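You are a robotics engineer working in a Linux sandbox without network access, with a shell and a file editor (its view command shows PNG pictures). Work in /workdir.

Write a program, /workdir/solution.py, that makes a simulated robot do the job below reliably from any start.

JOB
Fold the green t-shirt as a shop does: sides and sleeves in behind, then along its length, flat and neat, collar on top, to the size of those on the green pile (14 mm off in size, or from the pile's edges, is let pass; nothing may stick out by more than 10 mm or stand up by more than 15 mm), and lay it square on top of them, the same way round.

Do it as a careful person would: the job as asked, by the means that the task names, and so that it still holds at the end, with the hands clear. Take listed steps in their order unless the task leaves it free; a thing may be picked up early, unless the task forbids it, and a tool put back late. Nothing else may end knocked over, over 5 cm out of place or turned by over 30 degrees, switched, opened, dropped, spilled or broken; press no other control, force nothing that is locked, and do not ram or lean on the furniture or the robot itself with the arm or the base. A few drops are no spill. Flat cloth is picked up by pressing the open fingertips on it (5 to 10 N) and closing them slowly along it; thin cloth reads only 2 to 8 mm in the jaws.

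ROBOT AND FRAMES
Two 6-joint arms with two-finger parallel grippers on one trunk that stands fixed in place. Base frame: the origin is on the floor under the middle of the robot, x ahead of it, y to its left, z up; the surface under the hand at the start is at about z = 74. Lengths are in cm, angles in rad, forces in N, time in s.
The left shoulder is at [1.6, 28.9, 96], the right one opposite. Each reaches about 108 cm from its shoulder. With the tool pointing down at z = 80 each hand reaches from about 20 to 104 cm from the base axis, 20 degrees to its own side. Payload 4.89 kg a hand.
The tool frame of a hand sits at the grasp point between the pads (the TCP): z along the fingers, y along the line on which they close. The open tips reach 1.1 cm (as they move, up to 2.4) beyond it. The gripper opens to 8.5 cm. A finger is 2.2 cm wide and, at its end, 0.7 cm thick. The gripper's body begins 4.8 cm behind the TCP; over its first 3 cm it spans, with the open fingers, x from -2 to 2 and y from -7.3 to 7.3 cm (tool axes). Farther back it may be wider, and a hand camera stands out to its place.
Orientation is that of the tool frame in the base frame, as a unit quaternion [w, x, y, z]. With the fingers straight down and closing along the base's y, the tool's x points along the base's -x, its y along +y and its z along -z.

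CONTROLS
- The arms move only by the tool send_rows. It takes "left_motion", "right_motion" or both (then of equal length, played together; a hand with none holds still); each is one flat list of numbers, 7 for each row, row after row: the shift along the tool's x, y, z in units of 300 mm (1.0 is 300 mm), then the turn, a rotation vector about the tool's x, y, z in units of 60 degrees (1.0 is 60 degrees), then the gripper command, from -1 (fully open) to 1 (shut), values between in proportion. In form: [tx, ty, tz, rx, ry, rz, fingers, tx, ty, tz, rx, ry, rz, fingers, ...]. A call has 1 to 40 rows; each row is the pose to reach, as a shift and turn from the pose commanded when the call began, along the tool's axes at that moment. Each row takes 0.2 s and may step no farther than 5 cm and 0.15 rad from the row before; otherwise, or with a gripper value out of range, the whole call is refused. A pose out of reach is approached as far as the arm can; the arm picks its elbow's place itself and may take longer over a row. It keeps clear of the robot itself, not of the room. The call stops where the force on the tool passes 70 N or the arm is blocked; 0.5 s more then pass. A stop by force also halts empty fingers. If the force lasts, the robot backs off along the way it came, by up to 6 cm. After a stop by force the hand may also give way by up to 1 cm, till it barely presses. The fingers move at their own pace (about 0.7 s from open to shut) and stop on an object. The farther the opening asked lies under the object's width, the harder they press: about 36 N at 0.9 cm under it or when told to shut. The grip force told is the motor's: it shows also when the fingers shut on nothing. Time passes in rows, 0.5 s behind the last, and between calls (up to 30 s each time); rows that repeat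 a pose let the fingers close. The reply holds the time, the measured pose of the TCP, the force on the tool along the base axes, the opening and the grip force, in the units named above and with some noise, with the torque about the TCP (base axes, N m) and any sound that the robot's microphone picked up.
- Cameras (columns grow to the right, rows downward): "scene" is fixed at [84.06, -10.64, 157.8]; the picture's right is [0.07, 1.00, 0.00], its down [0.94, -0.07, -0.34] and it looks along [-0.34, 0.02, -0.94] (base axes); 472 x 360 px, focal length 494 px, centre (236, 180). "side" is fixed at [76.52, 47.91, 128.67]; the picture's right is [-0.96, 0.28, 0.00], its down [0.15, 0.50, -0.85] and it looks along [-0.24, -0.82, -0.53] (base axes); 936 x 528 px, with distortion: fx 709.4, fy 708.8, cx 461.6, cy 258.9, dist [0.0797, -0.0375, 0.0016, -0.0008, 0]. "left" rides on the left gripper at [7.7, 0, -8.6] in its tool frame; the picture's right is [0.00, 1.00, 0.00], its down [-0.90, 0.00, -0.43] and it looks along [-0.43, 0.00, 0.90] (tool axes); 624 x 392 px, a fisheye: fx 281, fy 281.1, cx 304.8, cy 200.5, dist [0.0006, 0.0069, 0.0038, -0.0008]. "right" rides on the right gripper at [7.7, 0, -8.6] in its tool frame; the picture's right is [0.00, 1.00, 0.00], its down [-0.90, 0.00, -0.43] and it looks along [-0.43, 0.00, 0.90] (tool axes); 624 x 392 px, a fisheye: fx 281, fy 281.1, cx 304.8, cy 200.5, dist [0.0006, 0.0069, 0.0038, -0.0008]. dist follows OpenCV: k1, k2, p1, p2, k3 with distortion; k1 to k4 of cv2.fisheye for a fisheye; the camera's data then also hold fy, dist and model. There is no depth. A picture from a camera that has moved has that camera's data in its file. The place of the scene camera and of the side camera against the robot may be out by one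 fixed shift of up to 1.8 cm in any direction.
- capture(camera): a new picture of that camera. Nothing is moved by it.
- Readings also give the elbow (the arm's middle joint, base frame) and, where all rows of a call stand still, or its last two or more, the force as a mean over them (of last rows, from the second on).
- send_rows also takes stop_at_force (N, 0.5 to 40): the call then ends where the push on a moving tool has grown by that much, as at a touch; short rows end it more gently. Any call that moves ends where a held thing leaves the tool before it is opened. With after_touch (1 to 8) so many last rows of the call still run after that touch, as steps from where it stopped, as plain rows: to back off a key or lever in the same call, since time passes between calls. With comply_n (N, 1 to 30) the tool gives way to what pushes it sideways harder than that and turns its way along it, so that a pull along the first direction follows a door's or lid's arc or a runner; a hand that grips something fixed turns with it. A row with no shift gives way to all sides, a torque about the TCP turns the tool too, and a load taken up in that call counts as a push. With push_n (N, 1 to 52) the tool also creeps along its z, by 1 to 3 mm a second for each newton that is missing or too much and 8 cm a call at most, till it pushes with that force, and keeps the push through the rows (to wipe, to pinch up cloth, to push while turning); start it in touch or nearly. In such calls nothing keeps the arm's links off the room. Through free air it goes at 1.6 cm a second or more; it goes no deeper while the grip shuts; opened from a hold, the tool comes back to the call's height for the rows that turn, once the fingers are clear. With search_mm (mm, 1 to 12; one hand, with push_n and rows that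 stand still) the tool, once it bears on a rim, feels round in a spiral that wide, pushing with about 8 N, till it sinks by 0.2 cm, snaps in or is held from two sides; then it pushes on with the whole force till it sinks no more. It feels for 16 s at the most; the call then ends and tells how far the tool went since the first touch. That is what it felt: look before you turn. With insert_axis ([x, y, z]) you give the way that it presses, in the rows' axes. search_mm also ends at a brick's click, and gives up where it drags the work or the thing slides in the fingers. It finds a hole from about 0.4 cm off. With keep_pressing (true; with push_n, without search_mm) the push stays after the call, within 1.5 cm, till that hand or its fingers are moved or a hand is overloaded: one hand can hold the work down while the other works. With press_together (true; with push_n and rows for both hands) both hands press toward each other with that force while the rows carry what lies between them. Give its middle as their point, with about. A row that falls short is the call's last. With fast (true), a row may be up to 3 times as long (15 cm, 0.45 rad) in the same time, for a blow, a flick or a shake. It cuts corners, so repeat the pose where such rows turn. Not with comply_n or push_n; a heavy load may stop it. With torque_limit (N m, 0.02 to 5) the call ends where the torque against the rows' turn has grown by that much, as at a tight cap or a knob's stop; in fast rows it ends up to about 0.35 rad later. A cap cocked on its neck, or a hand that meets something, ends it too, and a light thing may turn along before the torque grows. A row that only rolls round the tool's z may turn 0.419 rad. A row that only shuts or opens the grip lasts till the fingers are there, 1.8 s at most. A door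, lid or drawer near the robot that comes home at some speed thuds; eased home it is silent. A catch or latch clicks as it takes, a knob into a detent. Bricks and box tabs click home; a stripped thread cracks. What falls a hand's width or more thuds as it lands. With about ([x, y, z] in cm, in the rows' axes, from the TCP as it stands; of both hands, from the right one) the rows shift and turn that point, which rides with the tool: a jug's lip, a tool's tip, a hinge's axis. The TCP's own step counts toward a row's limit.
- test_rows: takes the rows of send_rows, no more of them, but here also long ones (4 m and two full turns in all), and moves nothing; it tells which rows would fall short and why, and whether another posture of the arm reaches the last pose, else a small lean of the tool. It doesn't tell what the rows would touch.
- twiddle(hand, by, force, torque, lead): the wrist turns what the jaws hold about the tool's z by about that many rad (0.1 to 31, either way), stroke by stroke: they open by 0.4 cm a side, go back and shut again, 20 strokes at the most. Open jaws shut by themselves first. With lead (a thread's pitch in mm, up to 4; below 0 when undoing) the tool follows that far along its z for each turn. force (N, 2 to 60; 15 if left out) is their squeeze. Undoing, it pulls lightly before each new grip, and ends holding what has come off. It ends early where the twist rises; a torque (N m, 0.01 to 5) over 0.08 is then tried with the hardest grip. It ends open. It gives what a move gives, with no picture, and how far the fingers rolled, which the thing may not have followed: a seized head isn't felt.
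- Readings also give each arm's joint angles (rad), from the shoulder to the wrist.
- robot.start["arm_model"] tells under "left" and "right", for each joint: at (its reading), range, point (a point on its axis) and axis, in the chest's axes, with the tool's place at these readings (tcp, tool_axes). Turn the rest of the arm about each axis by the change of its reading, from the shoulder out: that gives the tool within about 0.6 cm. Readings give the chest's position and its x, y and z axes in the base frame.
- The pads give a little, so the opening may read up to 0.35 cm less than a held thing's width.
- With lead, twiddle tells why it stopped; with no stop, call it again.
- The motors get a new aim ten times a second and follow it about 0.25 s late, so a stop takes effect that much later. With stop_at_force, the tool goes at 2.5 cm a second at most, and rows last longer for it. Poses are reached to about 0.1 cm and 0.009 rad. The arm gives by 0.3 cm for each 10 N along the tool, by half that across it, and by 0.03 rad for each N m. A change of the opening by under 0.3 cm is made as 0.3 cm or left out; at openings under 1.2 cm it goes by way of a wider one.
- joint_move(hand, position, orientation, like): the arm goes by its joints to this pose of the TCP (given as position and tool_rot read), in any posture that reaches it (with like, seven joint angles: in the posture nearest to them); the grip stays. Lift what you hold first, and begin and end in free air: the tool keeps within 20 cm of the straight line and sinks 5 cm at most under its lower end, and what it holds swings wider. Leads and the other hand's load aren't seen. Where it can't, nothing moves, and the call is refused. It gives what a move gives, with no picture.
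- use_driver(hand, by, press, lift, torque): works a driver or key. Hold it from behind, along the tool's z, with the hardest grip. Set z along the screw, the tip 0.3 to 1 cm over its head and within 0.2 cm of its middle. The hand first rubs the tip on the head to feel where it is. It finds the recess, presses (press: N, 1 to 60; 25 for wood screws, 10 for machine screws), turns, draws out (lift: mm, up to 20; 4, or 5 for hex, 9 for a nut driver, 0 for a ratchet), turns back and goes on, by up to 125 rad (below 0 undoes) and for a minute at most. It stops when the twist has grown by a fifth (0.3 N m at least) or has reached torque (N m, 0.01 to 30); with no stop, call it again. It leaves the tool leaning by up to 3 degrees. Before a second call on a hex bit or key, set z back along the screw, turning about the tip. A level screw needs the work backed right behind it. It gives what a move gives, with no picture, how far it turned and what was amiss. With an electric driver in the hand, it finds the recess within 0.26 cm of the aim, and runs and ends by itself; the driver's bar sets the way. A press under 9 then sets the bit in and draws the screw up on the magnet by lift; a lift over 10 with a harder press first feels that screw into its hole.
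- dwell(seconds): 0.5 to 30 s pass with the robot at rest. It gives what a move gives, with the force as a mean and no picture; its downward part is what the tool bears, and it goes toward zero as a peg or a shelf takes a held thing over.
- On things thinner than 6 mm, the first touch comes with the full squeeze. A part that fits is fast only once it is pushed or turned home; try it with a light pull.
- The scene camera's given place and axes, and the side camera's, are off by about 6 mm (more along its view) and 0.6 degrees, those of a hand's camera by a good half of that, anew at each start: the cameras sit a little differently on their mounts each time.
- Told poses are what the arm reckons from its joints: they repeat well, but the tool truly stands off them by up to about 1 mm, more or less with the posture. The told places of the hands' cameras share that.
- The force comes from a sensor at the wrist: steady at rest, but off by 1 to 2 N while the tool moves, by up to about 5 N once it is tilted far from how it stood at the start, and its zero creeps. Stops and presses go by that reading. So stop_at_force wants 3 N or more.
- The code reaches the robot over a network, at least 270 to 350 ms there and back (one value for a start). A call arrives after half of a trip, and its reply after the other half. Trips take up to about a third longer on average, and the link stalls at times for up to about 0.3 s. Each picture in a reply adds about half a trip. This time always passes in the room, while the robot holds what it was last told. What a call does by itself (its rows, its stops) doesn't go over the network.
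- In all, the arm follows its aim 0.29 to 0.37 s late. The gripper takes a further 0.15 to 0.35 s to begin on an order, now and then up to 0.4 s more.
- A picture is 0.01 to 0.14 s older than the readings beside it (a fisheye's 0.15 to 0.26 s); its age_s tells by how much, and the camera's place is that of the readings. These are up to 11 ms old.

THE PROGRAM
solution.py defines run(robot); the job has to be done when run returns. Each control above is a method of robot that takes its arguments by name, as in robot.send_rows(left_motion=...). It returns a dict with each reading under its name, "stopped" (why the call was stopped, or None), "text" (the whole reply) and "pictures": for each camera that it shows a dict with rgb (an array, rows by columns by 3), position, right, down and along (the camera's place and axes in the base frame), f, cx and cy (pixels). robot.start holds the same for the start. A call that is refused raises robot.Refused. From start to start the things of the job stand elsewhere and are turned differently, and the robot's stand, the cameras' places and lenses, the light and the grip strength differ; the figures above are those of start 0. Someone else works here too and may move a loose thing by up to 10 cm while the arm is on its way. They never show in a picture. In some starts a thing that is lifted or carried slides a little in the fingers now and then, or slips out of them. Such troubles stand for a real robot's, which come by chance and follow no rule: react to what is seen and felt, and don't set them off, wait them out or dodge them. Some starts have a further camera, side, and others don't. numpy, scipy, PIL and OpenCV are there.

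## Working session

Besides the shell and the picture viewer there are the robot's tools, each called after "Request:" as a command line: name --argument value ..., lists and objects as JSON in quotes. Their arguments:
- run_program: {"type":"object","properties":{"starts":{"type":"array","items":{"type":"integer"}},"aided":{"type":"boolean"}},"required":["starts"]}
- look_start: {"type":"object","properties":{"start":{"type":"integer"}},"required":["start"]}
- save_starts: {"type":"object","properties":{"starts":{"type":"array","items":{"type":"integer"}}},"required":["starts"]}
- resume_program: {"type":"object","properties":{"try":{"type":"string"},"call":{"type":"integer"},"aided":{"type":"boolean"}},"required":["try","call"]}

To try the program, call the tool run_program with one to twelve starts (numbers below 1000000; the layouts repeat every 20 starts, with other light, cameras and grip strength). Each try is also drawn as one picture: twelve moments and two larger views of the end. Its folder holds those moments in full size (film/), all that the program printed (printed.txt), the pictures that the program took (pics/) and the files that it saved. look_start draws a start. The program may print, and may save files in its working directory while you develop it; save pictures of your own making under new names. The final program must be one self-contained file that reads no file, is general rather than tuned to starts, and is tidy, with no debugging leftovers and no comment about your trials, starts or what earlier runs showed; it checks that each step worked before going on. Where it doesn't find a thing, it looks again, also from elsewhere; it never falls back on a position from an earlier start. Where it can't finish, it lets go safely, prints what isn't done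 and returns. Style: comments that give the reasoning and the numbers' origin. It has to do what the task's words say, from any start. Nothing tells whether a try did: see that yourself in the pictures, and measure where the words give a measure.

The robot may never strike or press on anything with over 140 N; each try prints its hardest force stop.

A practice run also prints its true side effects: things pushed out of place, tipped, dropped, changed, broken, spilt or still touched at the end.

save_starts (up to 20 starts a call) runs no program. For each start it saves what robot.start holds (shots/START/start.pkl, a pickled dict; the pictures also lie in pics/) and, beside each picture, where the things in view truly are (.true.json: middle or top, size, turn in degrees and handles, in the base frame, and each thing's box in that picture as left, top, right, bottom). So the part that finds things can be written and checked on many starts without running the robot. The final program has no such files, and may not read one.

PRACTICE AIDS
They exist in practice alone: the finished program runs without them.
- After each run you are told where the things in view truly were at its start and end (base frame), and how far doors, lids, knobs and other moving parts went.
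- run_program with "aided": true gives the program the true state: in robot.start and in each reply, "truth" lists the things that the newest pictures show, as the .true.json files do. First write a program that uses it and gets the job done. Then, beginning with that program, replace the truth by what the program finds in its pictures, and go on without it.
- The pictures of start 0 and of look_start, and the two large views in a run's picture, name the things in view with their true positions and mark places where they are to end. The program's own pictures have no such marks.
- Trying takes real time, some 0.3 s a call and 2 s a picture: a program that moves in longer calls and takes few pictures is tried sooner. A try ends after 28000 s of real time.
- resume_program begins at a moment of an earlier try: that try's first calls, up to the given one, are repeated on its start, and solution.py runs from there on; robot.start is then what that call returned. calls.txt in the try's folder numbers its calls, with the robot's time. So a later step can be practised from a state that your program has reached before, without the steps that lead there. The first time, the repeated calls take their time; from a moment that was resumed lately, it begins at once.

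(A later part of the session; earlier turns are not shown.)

Request:
run_program --starts '[49,50,51,52,53,55,57,58,59]' --aided true

```text
start 49: the program ran to its end; ended at 326 s after 157 calls; force stops 0; side effects: none; picture: runs/050_start49/film.png
truly, at the start (base frame, cm): green t-shirt middle [68.9, 2.0, 74.2], its own corners (two of the hem, then the upper outer ends) [[49.9, 14.4, 74.2], [51.5, -12.5, 74.4], [78.8, -18.4, 74.3], [76.4, 23.4, 74.3]], the middle of its top edge [84.9, 2.9, 74.2], 100% lying open; folded green t-shirt middle [60.8, -38.2, 77.0], turned -58.0 degrees; folded green t-shirt middle [60.2, -38.1, 75.0], turned -60.0 degrees; duster middle [61.2, 38.0, 75.8], its own corners [[58.7, 49.2, 74.5], [60.5, 39.5, 74.1], [70.2, 29.5, 74.8], [55.1, 40.9, 74.3]], 25% lying open
truly, at the end (base frame, cm): green t-shirt middle [60.5, -38.9, 79.0], its own corners (two of the hem, then the upper outer ends) [[65.2, -32.3, 79.0], [68.2, -37.4, 78.9], [60.5, -34.4, 79.6], [65.1, -40.6, 79.0]], the middle of its top edge [67.9, -34.1, 78.5], 29% lying open; folded green t-shirt middle [60.8, -38.2, 77.0], turned -58.0 degrees; duster middle [61.2, 38.0, 75.8], its own corners [[58.7, 49.2, 74.5], [60.5, 39.5, 74.1], [70.2, 29.5, 74.8], [55.1, 40.9, 74.3]], 25% lying open; folded green t-shirt middle [60.2, -38.1, 75.0], turned -60.0 degrees
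  camera [-0.31, 0.21, 0.22] [-0.04, -0.55, -0.16] 2033 0.22
  shirt (50.56, 0.97, 3.5 deg) 0 0.98 35.32
  shirt (72.04, 0.17, -179.4 deg) 0 0.97 35.16
  shirt (72.11, -0.46, 179.8 deg) 1 0.96 35.25
  shirt (72.51, -0.03, -179.2 deg) 2 0.98 35.31
  strip 0.03 [7.52, 7.77, 7.9, 7.91] [7.36, 7.73, 7.85, 7.85]
    top 3.65  packet (64.57, -0.25, 0.7 deg) 14.98 17.1 0.48
    top 2.55  pile (60.75, -38.03, 32.6 deg) 0.13
    top 2.55  packet (64.51, -0.11, 0.9 deg) 15.57 17.73 0.63
    top 2.55  pile (60.77, -38.04, 32.7 deg) 0.14
    top 2.55  packet (48.37, -18.52, 32.6 deg) 15.61 17.63 0.47
  held 0.59
    top 6.95  packet (61.06, -38.31, 32.6 deg) 15.73 17.58 0.56
    top 6.35  laid [-8.86, -8.73] [8.73, 7.56] -0.32
    top 6.45  laid [-8.82, -8.54] [8.72, 7.6] 0.09
    top 6.45  laid [-8.8, -8.43] [8.71, 7.68] 0.5

start 50: the program ran to its end; ended at 312 s after 157 calls; force stops 0; side effects: none; picture: runs/050_start50/film.png
truly, at the start (base frame, cm): green t-shirt middle [58.3, -1.8, 74.2], its own corners (two of the hem, then the upper outer ends) [[39.4, 10.8, 74.2], [40.7, -16.1, 74.4], [68.0, -22.3, 74.3], [66.0, 19.5, 74.3]], the middle of its top edge [74.3, -1.0, 74.2], 100% lying open; folded green t-shirt middle [67.9, -34.1, 77.0], turned -85.0 degrees; folded green t-shirt middle [67.7, -33.6, 75.0], turned -88.0 degrees; duster middle [61.2, 38.0, 75.8], its own corners [[58.7, 49.2, 74.5], [60.5, 39.5, 74.1], [70.2, 29.5, 74.8], [55.1, 40.9, 74.3]], 25% lying open
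truly, at the end (base frame, cm): green t-shirt middle [67.3, -34.4, 79.0], its own corners (two of the hem, then the upper outer ends) [[73.8, -30.9, 79.0], [74.3, -37.0, 78.9], [69.4, -29.7, 79.5], [70.9, -38.3, 79.0]], the middle of its top edge [76.4, -33.8, 78.2], 30% lying open; duster middle [61.2, 38.0, 75.8], its own corners [[58.7, 49.2, 74.5], [60.5, 39.5, 74.1], [70.2, 29.5, 74.8], [55.1, 40.9, 74.3]], 25% lying open; folded green t-shirt middle [67.9, -34.0, 77.0], turned -85.0 degrees; folded green t-shirt middle [67.7, -33.6, 75.0], turned -88.0 degrees
  camera [-0.19, 0.01, 0.28] [-0.06, -0.22, -0.06] 2049 0.23
  shirt (40.01, -2.65, 2.9 deg) 0 0.98 35.28
  shirt (72.07, 0.13, -179.0 deg) 0 0.96 35.14
  shirt (72.11, -0.50, -180.0 deg) 1 0.97 35.25
  shirt (72.61, -0.11, -179.9 deg) 2 0.96 35.25
  strip 0.01 [7.58, 7.56, 7.68, 7.66] [7.43, 7.69, 7.57, 7.59]
    top 3.55  packet (65.60, -0.25, 0.7 deg) 14.73 17.75 0.48
    top 2.55  pile (67.94, -34.01, 4.9 deg) 0.14
    top 2.55  packet (65.46, -0.15, 1.2 deg) 15.28 18.38 0.35
    top 2.55  pile (67.93, -34.03, 4.9 deg) 0.14
    top 2.55  packet (65.94, -10.98, 4.5 deg) 15.27 18.41 0.21
  held 0.65
    top 7.05  packet (68.07, -34.31, 3.4 deg) 15.51 18.0 0.49
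    top 6.45  laid [-9.12, -8.37] [9.07, 7.5] -1.54
    top 6.45  laid [-9.09, -8.19] [9.04, 7.6] -0.7
    top 6.45  laid [-9.08, -8.2] [9.03, 7.64] -0.77

start 51: the program ran to its end; ended at 312 s after 151 calls; force stops 0; side effects: none; picture: runs/050_start51/film.png
truly, at the start (base frame, cm): green t-shirt middle [57.2, 0.3, 74.2], its own corners (two of the hem, then the upper outer ends) [[37.2, 10.9, 74.2], [41.1, -15.7, 74.4], [68.9, -19.1, 74.3], [62.8, 22.2, 74.3]], the middle of its top edge [73.1, 2.6, 74.2], 100% lying open; folded green t-shirt middle [58.6, -36.1, 77.0], turned -80.0 degrees; folded green t-shirt middle [58.3, -35.2, 75.0], turned -82.0 degrees; duster middle [61.2, 38.1, 75.8], its own corners [[58.7, 49.2, 74.5], [60.5, 39.6, 74.1], [70.1, 29.6, 74.8], [55.1, 40.9, 74.3]], 25% lying open
truly, at the end (base frame, cm): green t-shirt middle [58.0, -35.8, 79.0], its own corners (two of the hem, then the upper outer ends) [[64.9, -31.9, 78.9], [65.9, -37.8, 79.0], [58.8, -30.9, 79.4], [61.6, -38.5, 79.0]], the middle of its top edge [66.7, -34.8, 78.5], 29% lying open; folded green t-shirt middle [58.6, -36.1, 77.0], turned -79.0 degrees; folded green t-shirt middle [58.3, -35.2, 75.0], turned -82.0 degrees; duster middle [61.2, 38.1, 75.8], its own corners [[58.7, 49.2, 74.5], [60.5, 39.6, 74.1], [70.1, 29.6, 74.8], [55.1, 40.9, 74.3]], 25% lying open
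  camera [-0.13, 0.14, -0.17] [0.05, -0.18, 0.14] 2051 0.23
  shirt (39.05, -2.50, 8.5 deg) 0 0.98 35.32
  shirt (72.13, 0.06, -179.7 deg) 0 0.96 35.12
  shirt (72.30, -0.32, 179.7 deg) 1 0.96 35.25
  shirt (72.61, 0.34, -179.8 deg) 2 0.96 35.2
  strip -0.06 [7.74, 7.83, 7.79, 7.63] [7.76, 7.8, 7.83, 7.87]
    top 4.25  packet (65.13, 0.16, -1.0 deg) 15.29 17.49 0.19
    top 2.55  pile (58.60, -36.04, 10.6 deg) 0.14
    top 2.55  packet (65.01, 0.15, 0.5 deg) 15.87 17.64 0.37
    top 2.55  pile (58.61, -36.04, 10.7 deg) 0.14
    top 2.55  packet (54.43, -13.35, 10.3 deg) 15.94 17.75 0.39
  held 0.7
    top 7.05  packet (58.81, -35.74, 10.6 deg) 15.57 17.83 0.41
    top 6.45  laid [-8.76, -7.8] [8.9, 8.32] -0.16
    top 6.45  laid [-8.75, -7.79] [8.89, 8.28] -0.13

start 52: the program ran to its end; ended at 318 s after 157 calls; force stops 0; side effects: none; picture: runs/050_start52/film.png
truly, at the start (base frame, cm): green t-shirt middle [63.3, -2.5, 74.2], its own corners (two of the hem, then the upper outer ends) [[45.4, 11.4, 74.2], [44.8, -15.6, 74.4], [71.5, -23.6, 74.3], [72.5, 18.2, 74.3]], the middle of its top edge [79.3, -2.9, 74.2], 100% lying open; duster middle [61.2, 38.0, 75.8], its own corners [[58.7, 49.2, 74.5], [60.5, 39.5, 74.1], [70.2, 29.5, 74.8], [55.1, 40.9, 74.3]], 25% lying open; folded green t-shirt middle [55.4, -39.1, 77.0], turned -112.0 degrees; folded green t-shirt middle [55.1, -39.1, 75.0], turned -115.0 degrees
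truly, at the end (base frame, cm): green t-shirt middle [55.1, -38.4, 78.9], its own corners (two of the hem, then the upper outer ends) [[63.2, -38.1, 79.0], [60.6, -44.1, 78.9], [58.6, -34.9, 79.5], [56.6, -43.4, 79.0]], the middle of its top edge [63.4, -41.3, 78.4], 29% lying open; folded green t-shirt middle [54.4, -40.8, 77.0], turned -114.0 degrees; folded green t-shirt middle [55.1, -39.1, 75.0], turned -115.0 degrees; duster middle [61.2, 38.0, 75.8], its own corners [[58.7, 49.2, 74.5], [60.5, 39.5, 74.1], [70.2, 29.5, 74.8], [55.1, 40.9, 74.3]], 25% lying open
  camera [-0.32, -0.53, 0.46] [0.23, -0.0, 0.27] 1964 0.22
  shirt (44.94, -2.15, -1.2 deg) 0 0.98 35.24
  shirt (72.14, 0.14, -179.2 deg) 0 0.97 35.07
  shirt (72.19, -0.73, 179.6 deg) 1 0.97 35.25
  shirt (72.65, -0.38, 179.5 deg) 2 0.96 35.32
  strip -0.06 [7.43, 7.75, 7.7, 7.51] [7.45, 7.75, 7.68, 7.74]
    top 3.45  packet (64.92, -0.49, 1.0 deg) 14.97 17.39 0.63
    top 2.55  pile (55.41, -39.07, -22.1 deg) 0.15
    top 2.55  packet (64.92, -0.34, 1.4 deg) 15.53 17.91 0.39
    top 2.55  pile (55.42, -39.08, -22.1 deg) 0.15
    top 2.55  packet (64.18, -17.60, -21.8 deg) 15.48 17.93 0.38
  held 0.64
    top 7.05  packet (55.10, -39.80, -21.1 deg) 17.12 17.55 0.23
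    top 6.35  laid [-8.92, -9.37] [8.48, 8.25] 0.88
    top 6.35  laid [-8.89, -9.36] [8.52, 8.28] 0.95
    top 6.35  laid [-8.87, -9.35] [8.58, 8.32] 1.05

start 53: the program ran to its end; ended at 322 s after 157 calls; force stops 0; side effects: none; picture: runs/050_start53/film.png
truly, at the start (base frame, cm): green t-shirt middle [72.9, -3.8, 74.2], its own corners (two of the hem, then the upper outer ends) [[53.3, 7.7, 74.2], [56.2, -19.1, 74.4], [83.8, -23.6, 74.3], [79.4, 17.9, 74.3]], the middle of its top edge [88.9, -2.1, 74.2], 100% lying open; duster middle [66.2, 33.0, 75.8], its own corners [[63.7, 44.2, 74.5], [65.5, 34.5, 74.1], [75.1, 24.5, 74.8], [60.1, 35.9, 74.3]], 25% lying open; folded green t-shirt middle [53.1, -33.1, 77.0], turned -86.0 degrees; folded green t-shirt middle [52.9, -32.7, 75.0], turned -89.0 degrees
truly, at the end (base frame, cm): green t-shirt middle [52.3, -33.5, 79.0], its own corners (two of the hem, then the upper outer ends) [[59.4, -30.0, 79.0], [59.9, -36.2, 79.0], [53.8, -28.4, 79.5], [55.7, -36.8, 79.0]], the middle of its top edge [61.2, -33.3, 78.2], 29% lying open; folded green t-shirt middle [53.1, -33.1, 77.0], turned -86.0 degrees; folded green t-shirt middle [52.9, -32.7, 75.0], turned -89.0 degrees; duster middle [66.2, 33.0, 75.8], its own corners [[63.7, 44.2, 74.5], [65.5, 34.5, 74.1], [75.1, 24.5, 74.8], [60.1, 35.9, 74.3]], 25% lying open
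  camera [0.16, 0.01, 0.93] [0.51, 0.28, 0.06] 1964 0.19
  shirt (54.68, -5.77, 6.0 deg) 0 0.98 35.38
  shirt (72.29, 1.02, -179.6 deg) 0 0.97 35.31
  shirt (72.50, 0.55, 179.7 deg) 1 0.96 35.38
  shirt (72.84, 0.96, 179.5 deg) 2 0.96 35.32
  strip -0.15 [7.54, 7.62, 7.57, 7.39] [7.46, 7.76, 7.81, 7.74]
    top 3.55  packet (65.15, 0.97, -1.3 deg) 14.8 17.5 0.33
    top 2.55  pile (53.08, -33.12, 3.8 deg) 0.13
    top 2.55  packet (65.09, 1.06, -0.8 deg) 15.47 17.84 0.29
    top 2.55  pile (53.10, -33.08, 3.8 deg) 0.14
    top 2.55  packet (51.59, -10.10, 3.8 deg) 15.44 17.86 0.36
  held 0.8
    top 7.25  packet (53.10, -33.53, 5.3 deg) 15.65 17.79 0.5
    top 6.45  laid [-9.17, -8.6] [8.59, 7.63] 1.3
    top 6.45  laid [-9.14, -8.58] [8.65, 7.68] 1.14
    top 6.35  laid [-9.07, -8.56] [8.74, 7.75] 1.0

start 55: the program ran to its end; ended at 310 s after 157 calls; force stops 0; side effects: none; picture: runs/050_start55/film.png
truly, at the start (base frame, cm): green t-shirt middle [65.4, 0.5, 74.2], its own corners (two of the hem, then the upper outer ends) [[45.6, 11.5, 74.2], [49.1, -15.2, 74.4], [76.8, -19.1, 74.3], [71.3, 22.4, 74.3]], the middle of its top edge [81.3, 2.6, 74.2], 100% lying open; duster middle [61.2, 38.0, 75.8], its own corners [[58.7, 49.2, 74.5], [60.5, 39.5, 74.1], [70.2, 29.5, 74.8], [55.1, 40.9, 74.3]], 25% lying open; folded green t-shirt middle [49.7, -36.9, 77.0], turned -65.0 degrees; folded green t-shirt middle [49.2, -36.2, 75.0], turned -68.0 degrees
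truly, at the end (base frame, cm): green t-shirt middle [48.9, -36.6, 78.9], its own corners (two of the hem, then the upper outer ends) [[54.1, -30.9, 79.0], [56.7, -36.8, 79.0], [48.7, -30.9, 79.4], [53.6, -39.0, 79.0]], the middle of its top edge [57.2, -33.0, 78.1], 29% lying open; folded green t-shirt middle [50.3, -38.7, 77.0], turned -66.0 degrees; folded green t-shirt middle [49.2, -36.2, 75.0], turned -68.0 degrees; duster middle [61.2, 38.0, 75.8], its own corners [[58.7, 49.2, 74.5], [60.5, 39.5, 74.1], [70.2, 29.5, 74.8], [55.1, 40.9, 74.3]], 25% lying open
  camera [0.11, 0.51, 0.01] [0.26, -0.27, 0.26] 1987 0.21
  shirt (47.19, -2.09, 7.6 deg) 0 0.98 35.35
  shirt (72.19, -0.04, -179.3 deg) 0 0.97 35.19
  shirt (72.31, -0.87, 179.5 deg) 1 0.96 35.25
  shirt (72.67, -0.20, -180.0 deg) 2 0.95 35.31
  strip -0.22 [7.7, 7.57, 7.44, 7.31] [7.55, 7.8, 7.56, 7.69]
    top 3.45  packet (65.55, -0.21, -0.7 deg) 15.03 17.5 0.41
    top 2.55  pile (49.54, -36.92, 25.3 deg) 0.13
    top 2.55  packet (65.47, -0.14, -0.6 deg) 15.55 18.26 0.31
    top 2.55  pile (49.60, -36.88, 25.3 deg) 0.14
    top 2.55  packet (39.82, -16.23, 25.6 deg) 15.53 18.2 0.31
  held 0.68
    top 7.05  packet (50.07, -37.49, 24.6 deg) 16.98 17.93 0.26
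    top 6.45  laid [-9.03, -9.25] [8.77, 8.12] -0.21
    top 6.55  laid [-9.03, -9.25] [8.8, 8.17] -0.03
    top 6.55  laid [-8.98, -9.24] [8.83, 8.28] 0.26

start 57: the program ran to its end; ended at 315 s after 157 calls; force stops 0; side effects: none; picture: runs/050_start57/film.png
truly, at the start (base frame, cm): green t-shirt middle [63.4, -4.8, 74.2], its own corners (two of the hem, then the upper outer ends) [[44.6, 7.9, 74.2], [45.7, -19.0, 74.4], [73.0, -25.3, 74.3], [71.3, 16.4, 74.3]], the middle of its top edge [79.4, -4.1, 74.2], 100% lying open; folded green t-shirt middle [54.5, -29.8, 77.0], turned -60.0 degrees; folded green t-shirt middle [54.0, -29.5, 75.0], turned -63.0 degrees; duster middle [66.2, 33.0, 75.8], its own corners [[63.7, 44.2, 74.5], [65.5, 34.5, 74.1], [75.1, 24.5, 74.8], [60.1, 35.9, 74.3]], 25% lying open
truly, at the end (base frame, cm): green t-shirt middle [53.8, -29.7, 79.0], its own corners (two of the hem, then the upper outer ends) [[59.2, -23.5, 79.0], [61.6, -28.9, 78.9], [53.1, -24.9, 79.4], [57.9, -31.3, 79.0]], the middle of its top edge [61.6, -25.6, 78.4], 30% lying open; folded green t-shirt middle [54.5, -29.8, 77.0], turned -60.0 degrees; folded green t-shirt middle [54.0, -29.5, 75.0], turned -63.0 degrees; duster middle [66.2, 33.0, 75.8], its own corners [[63.7, 44.2, 74.5], [65.5, 34.5, 74.1], [75.1, 24.5, 74.8], [60.1, 35.9, 74.3]], 25% lying open
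  camera [0.13, -0.04, 0.59] [0.18, -0.08, 0.08] 2016 0.24
  shirt (45.08, -5.66, 2.4 deg) 0 0.98 35.33
  shirt (72.06, 1.38, 179.1 deg) 0 0.97 35.16
  shirt (72.08, 0.60, 178.1 deg) 1 0.97 35.19
  shirt (72.54, 1.02, 178.6 deg) 2 0.96 35.38
  strip -0.06 [7.71, 7.8, 7.76, 7.59] [7.67, 7.97, 7.76, 7.79]
    top 3.45  packet (65.06, 1.37, -1.2 deg) 15.38 17.47 0.34
    top 2.45  pile (54.50, -29.78, 30.2 deg) 0.14
    top 2.45  packet (65.00, 1.43, -1.2 deg) 15.97 17.82 0.23
    top 2.45  pile (54.55, -29.75, 30.3 deg) 0.14
    top 2.45  packet (42.95, -9.65, 30.2 deg) 15.99 17.76 0.17
  moved? 18.89 8.66 of 134.12
  held 0.67
    top 7.25  packet (54.70, -29.69, 29.9 deg) 15.75 17.47 0.4
    top 6.45  laid [-8.71, -7.79] [8.73, 8.55] -0.34
    top 6.55  laid [-8.68, -7.85] [8.73, 8.47] -0.44
    top 6.55  laid [-8.7, -7.84] [8.72, 8.46] -0.41

start 58: the program ran to its end; ended at 325 s after 157 calls; force stops 0; side effects: none; picture: runs/050_start58/film.png
truly, at the start (base frame, cm): green t-shirt middle [60.2, 0.8, 74.2], its own corners (two of the hem, then the upper outer ends) [[43.3, 16.0, 74.2], [40.8, -10.8, 74.4], [66.9, -20.8, 74.3], [70.9, 20.8, 74.3]], the middle of its top edge [76.2, -0.7, 74.2], 100% lying open; folded green t-shirt middle [59.4, -32.7, 77.0], turned -94.0 degrees; folded green t-shirt middle [59.1, -32.8, 75.0], turned -96.0 degrees; duster middle [61.2, 38.0, 75.8], its own corners [[58.7, 49.2, 74.5], [60.5, 39.5, 74.1], [70.2, 29.5, 74.8], [55.1, 40.9, 74.3]], 25% lying open
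truly, at the end (base frame, cm): green t-shirt middle [58.7, -31.8, 79.0], its own corners (two of the hem, then the upper outer ends) [[65.7, -28.6, 78.9], [65.9, -35.8, 78.9], [60.9, -27.6, 79.4], [62.1, -35.5, 78.9]], the middle of its top edge [67.4, -32.9, 78.3], 29% lying open; folded green t-shirt middle [59.3, -33.6, 77.0], turned -94.0 degrees; folded green t-shirt middle [59.1, -32.8, 75.0], turned -96.0 degrees; duster middle [61.2, 38.0, 75.8], its own corners [[58.7, 49.2, 74.5], [60.5, 39.5, 74.1], [70.2, 29.5, 74.8], [55.1, 40.9, 74.3]], 25% lying open
  camera [-0.07, -0.15, 0.25] [0.15, -0.44, -0.0] 2007 0.23
  shirt (41.93, 2.53, -5.3 deg) 0 0.98 35.38
  shirt (71.99, 0.09, 179.7 deg) 0 0.97 35.13
  shirt (72.16, -0.80, 178.4 deg) 1 0.97 35.3
  shirt (72.57, -0.23, 179.3 deg) 2 0.96 35.27
  strip -0.1 [7.78, 7.76, 7.62, 7.48] [7.6, 7.87, 7.76, 7.78]
    top 3.55  packet (65.10, -0.25, 0.1 deg) 15.11 17.55 0.12
    top 2.55  pile (59.48, -32.73, -3.5 deg) 0.14
    top 2.55  packet (65.00, -0.19, 0.1 deg) 15.6 17.9 0.21
    top 2.55  pile (59.47, -32.73, -3.5 deg) 0.13
    top 2.55  packet (61.04, -9.54, -3.4 deg) 15.57 17.9 0.22
  held 0.67
    top 7.45  packet (59.46, -32.73, -2.3 deg) 16.55 17.85 0.36
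    top 7.05  laid [-9.16, -8.27] [8.63, 9.0] 1.19
    top 7.05  laid [-9.13, -8.27] [8.64, 8.94] 1.3
    top 7.05  laid [-9.11, -8.31] [8.67, 8.91] 1.32

start 59: the program ran to its end; ended at 318 s after 157 calls; force stops 0; side effects: none; picture: runs/050_start59/film.png
truly, at the start (base frame, cm): green t-shirt middle [60.4, -5.7, 74.2], its own corners (two of the hem, then the upper outer ends) [[41.7, 7.2, 74.2], [42.6, -19.7, 74.4], [69.8, -26.3, 74.3], [68.5, 15.5, 74.3]], the middle of its top edge [76.4, -5.2, 74.2], 100% lying open; folded green t-shirt middle [45.4, -32.8, 77.0], turned -91.0 degrees; folded green t-shirt middle [45.1, -32.7, 75.0], turned -94.0 degrees; duster middle [61.2, 33.0, 75.8], its own corners [[58.7, 44.2, 74.5], [60.5, 34.5, 74.1], [70.1, 24.5, 74.8], [55.1, 35.9, 74.3]], 25% lying open
truly, at the end (base frame, cm): green t-shirt middle [44.9, -31.9, 78.9], its own corners (two of the hem, then the upper outer ends) [[52.2, -29.3, 79.0], [52.2, -35.8, 78.9], [46.9, -27.2, 79.4], [47.8, -36.3, 79.0]], the middle of its top edge [53.7, -32.1, 78.2], 28% lying open; folded green t-shirt middle [45.1, -35.1, 77.0], turned -94.0 degrees; folded green t-shirt middle [45.1, -32.7, 75.0], turned -94.0 degrees; duster middle [61.2, 33.0, 75.8], its own corners [[58.7, 44.2, 74.5], [60.5, 34.5, 74.1], [70.1, 24.5, 74.8], [55.1, 35.9, 74.3]], 25% lying open
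  camera [-0.11, -0.02, 0.49] [-0.07, -0.52, -0.28] 1992 0.23
  shirt (42.09, -6.38, 1.9 deg) 0 0.98 35.27
  shirt (72.05, 1.06, 179.6 deg) 0 0.97 35.22
  shirt (72.16, 0.13, 178.5 deg) 1 0.97 35.21
  shirt (72.56, 0.37, 178.5 deg) 2 0.96 35.28
  strip -0.08 [7.52, 7.62, 7.7, 7.43] [7.49, 7.76, 7.68, 7.71]
    top 3.95  packet (64.97, 0.51, -2.2 deg) 14.8 17.41 0.03
    top 2.65  pile (45.55, -32.78, -1.3 deg) 0.14
    top 2.65  packet (64.82, 0.70, -1.5 deg) 15.26 17.52 0.28
    top 2.65  pile (45.51, -32.74, -1.2 deg) 0.14
    top 2.65  packet (46.24, -9.84, -1.6 deg) 15.21 17.56 0.18
  held 0.8
    top 7.45  packet (45.55, -33.79, -0.3 deg) 17.18 17.32 0.05
    top 6.55  laid [-8.81, -9.74] [8.38, 8.02] 0.91
    top 6.65  laid [-8.7, -9.69] [8.5, 8.08] 0.38
    top 6.55  laid [-8.64, -9.71] [8.58, 8.15] -0.06
```

```bash
cd /workdir && wc -l main.py && ls runs | tail -12
```

```text
924 main.py
048_start63
048_start65
049_start48
050_start49
050_start50
050_start51
050_start52
050_start53
050_start55
050_start57
050_start58
050_start59
```

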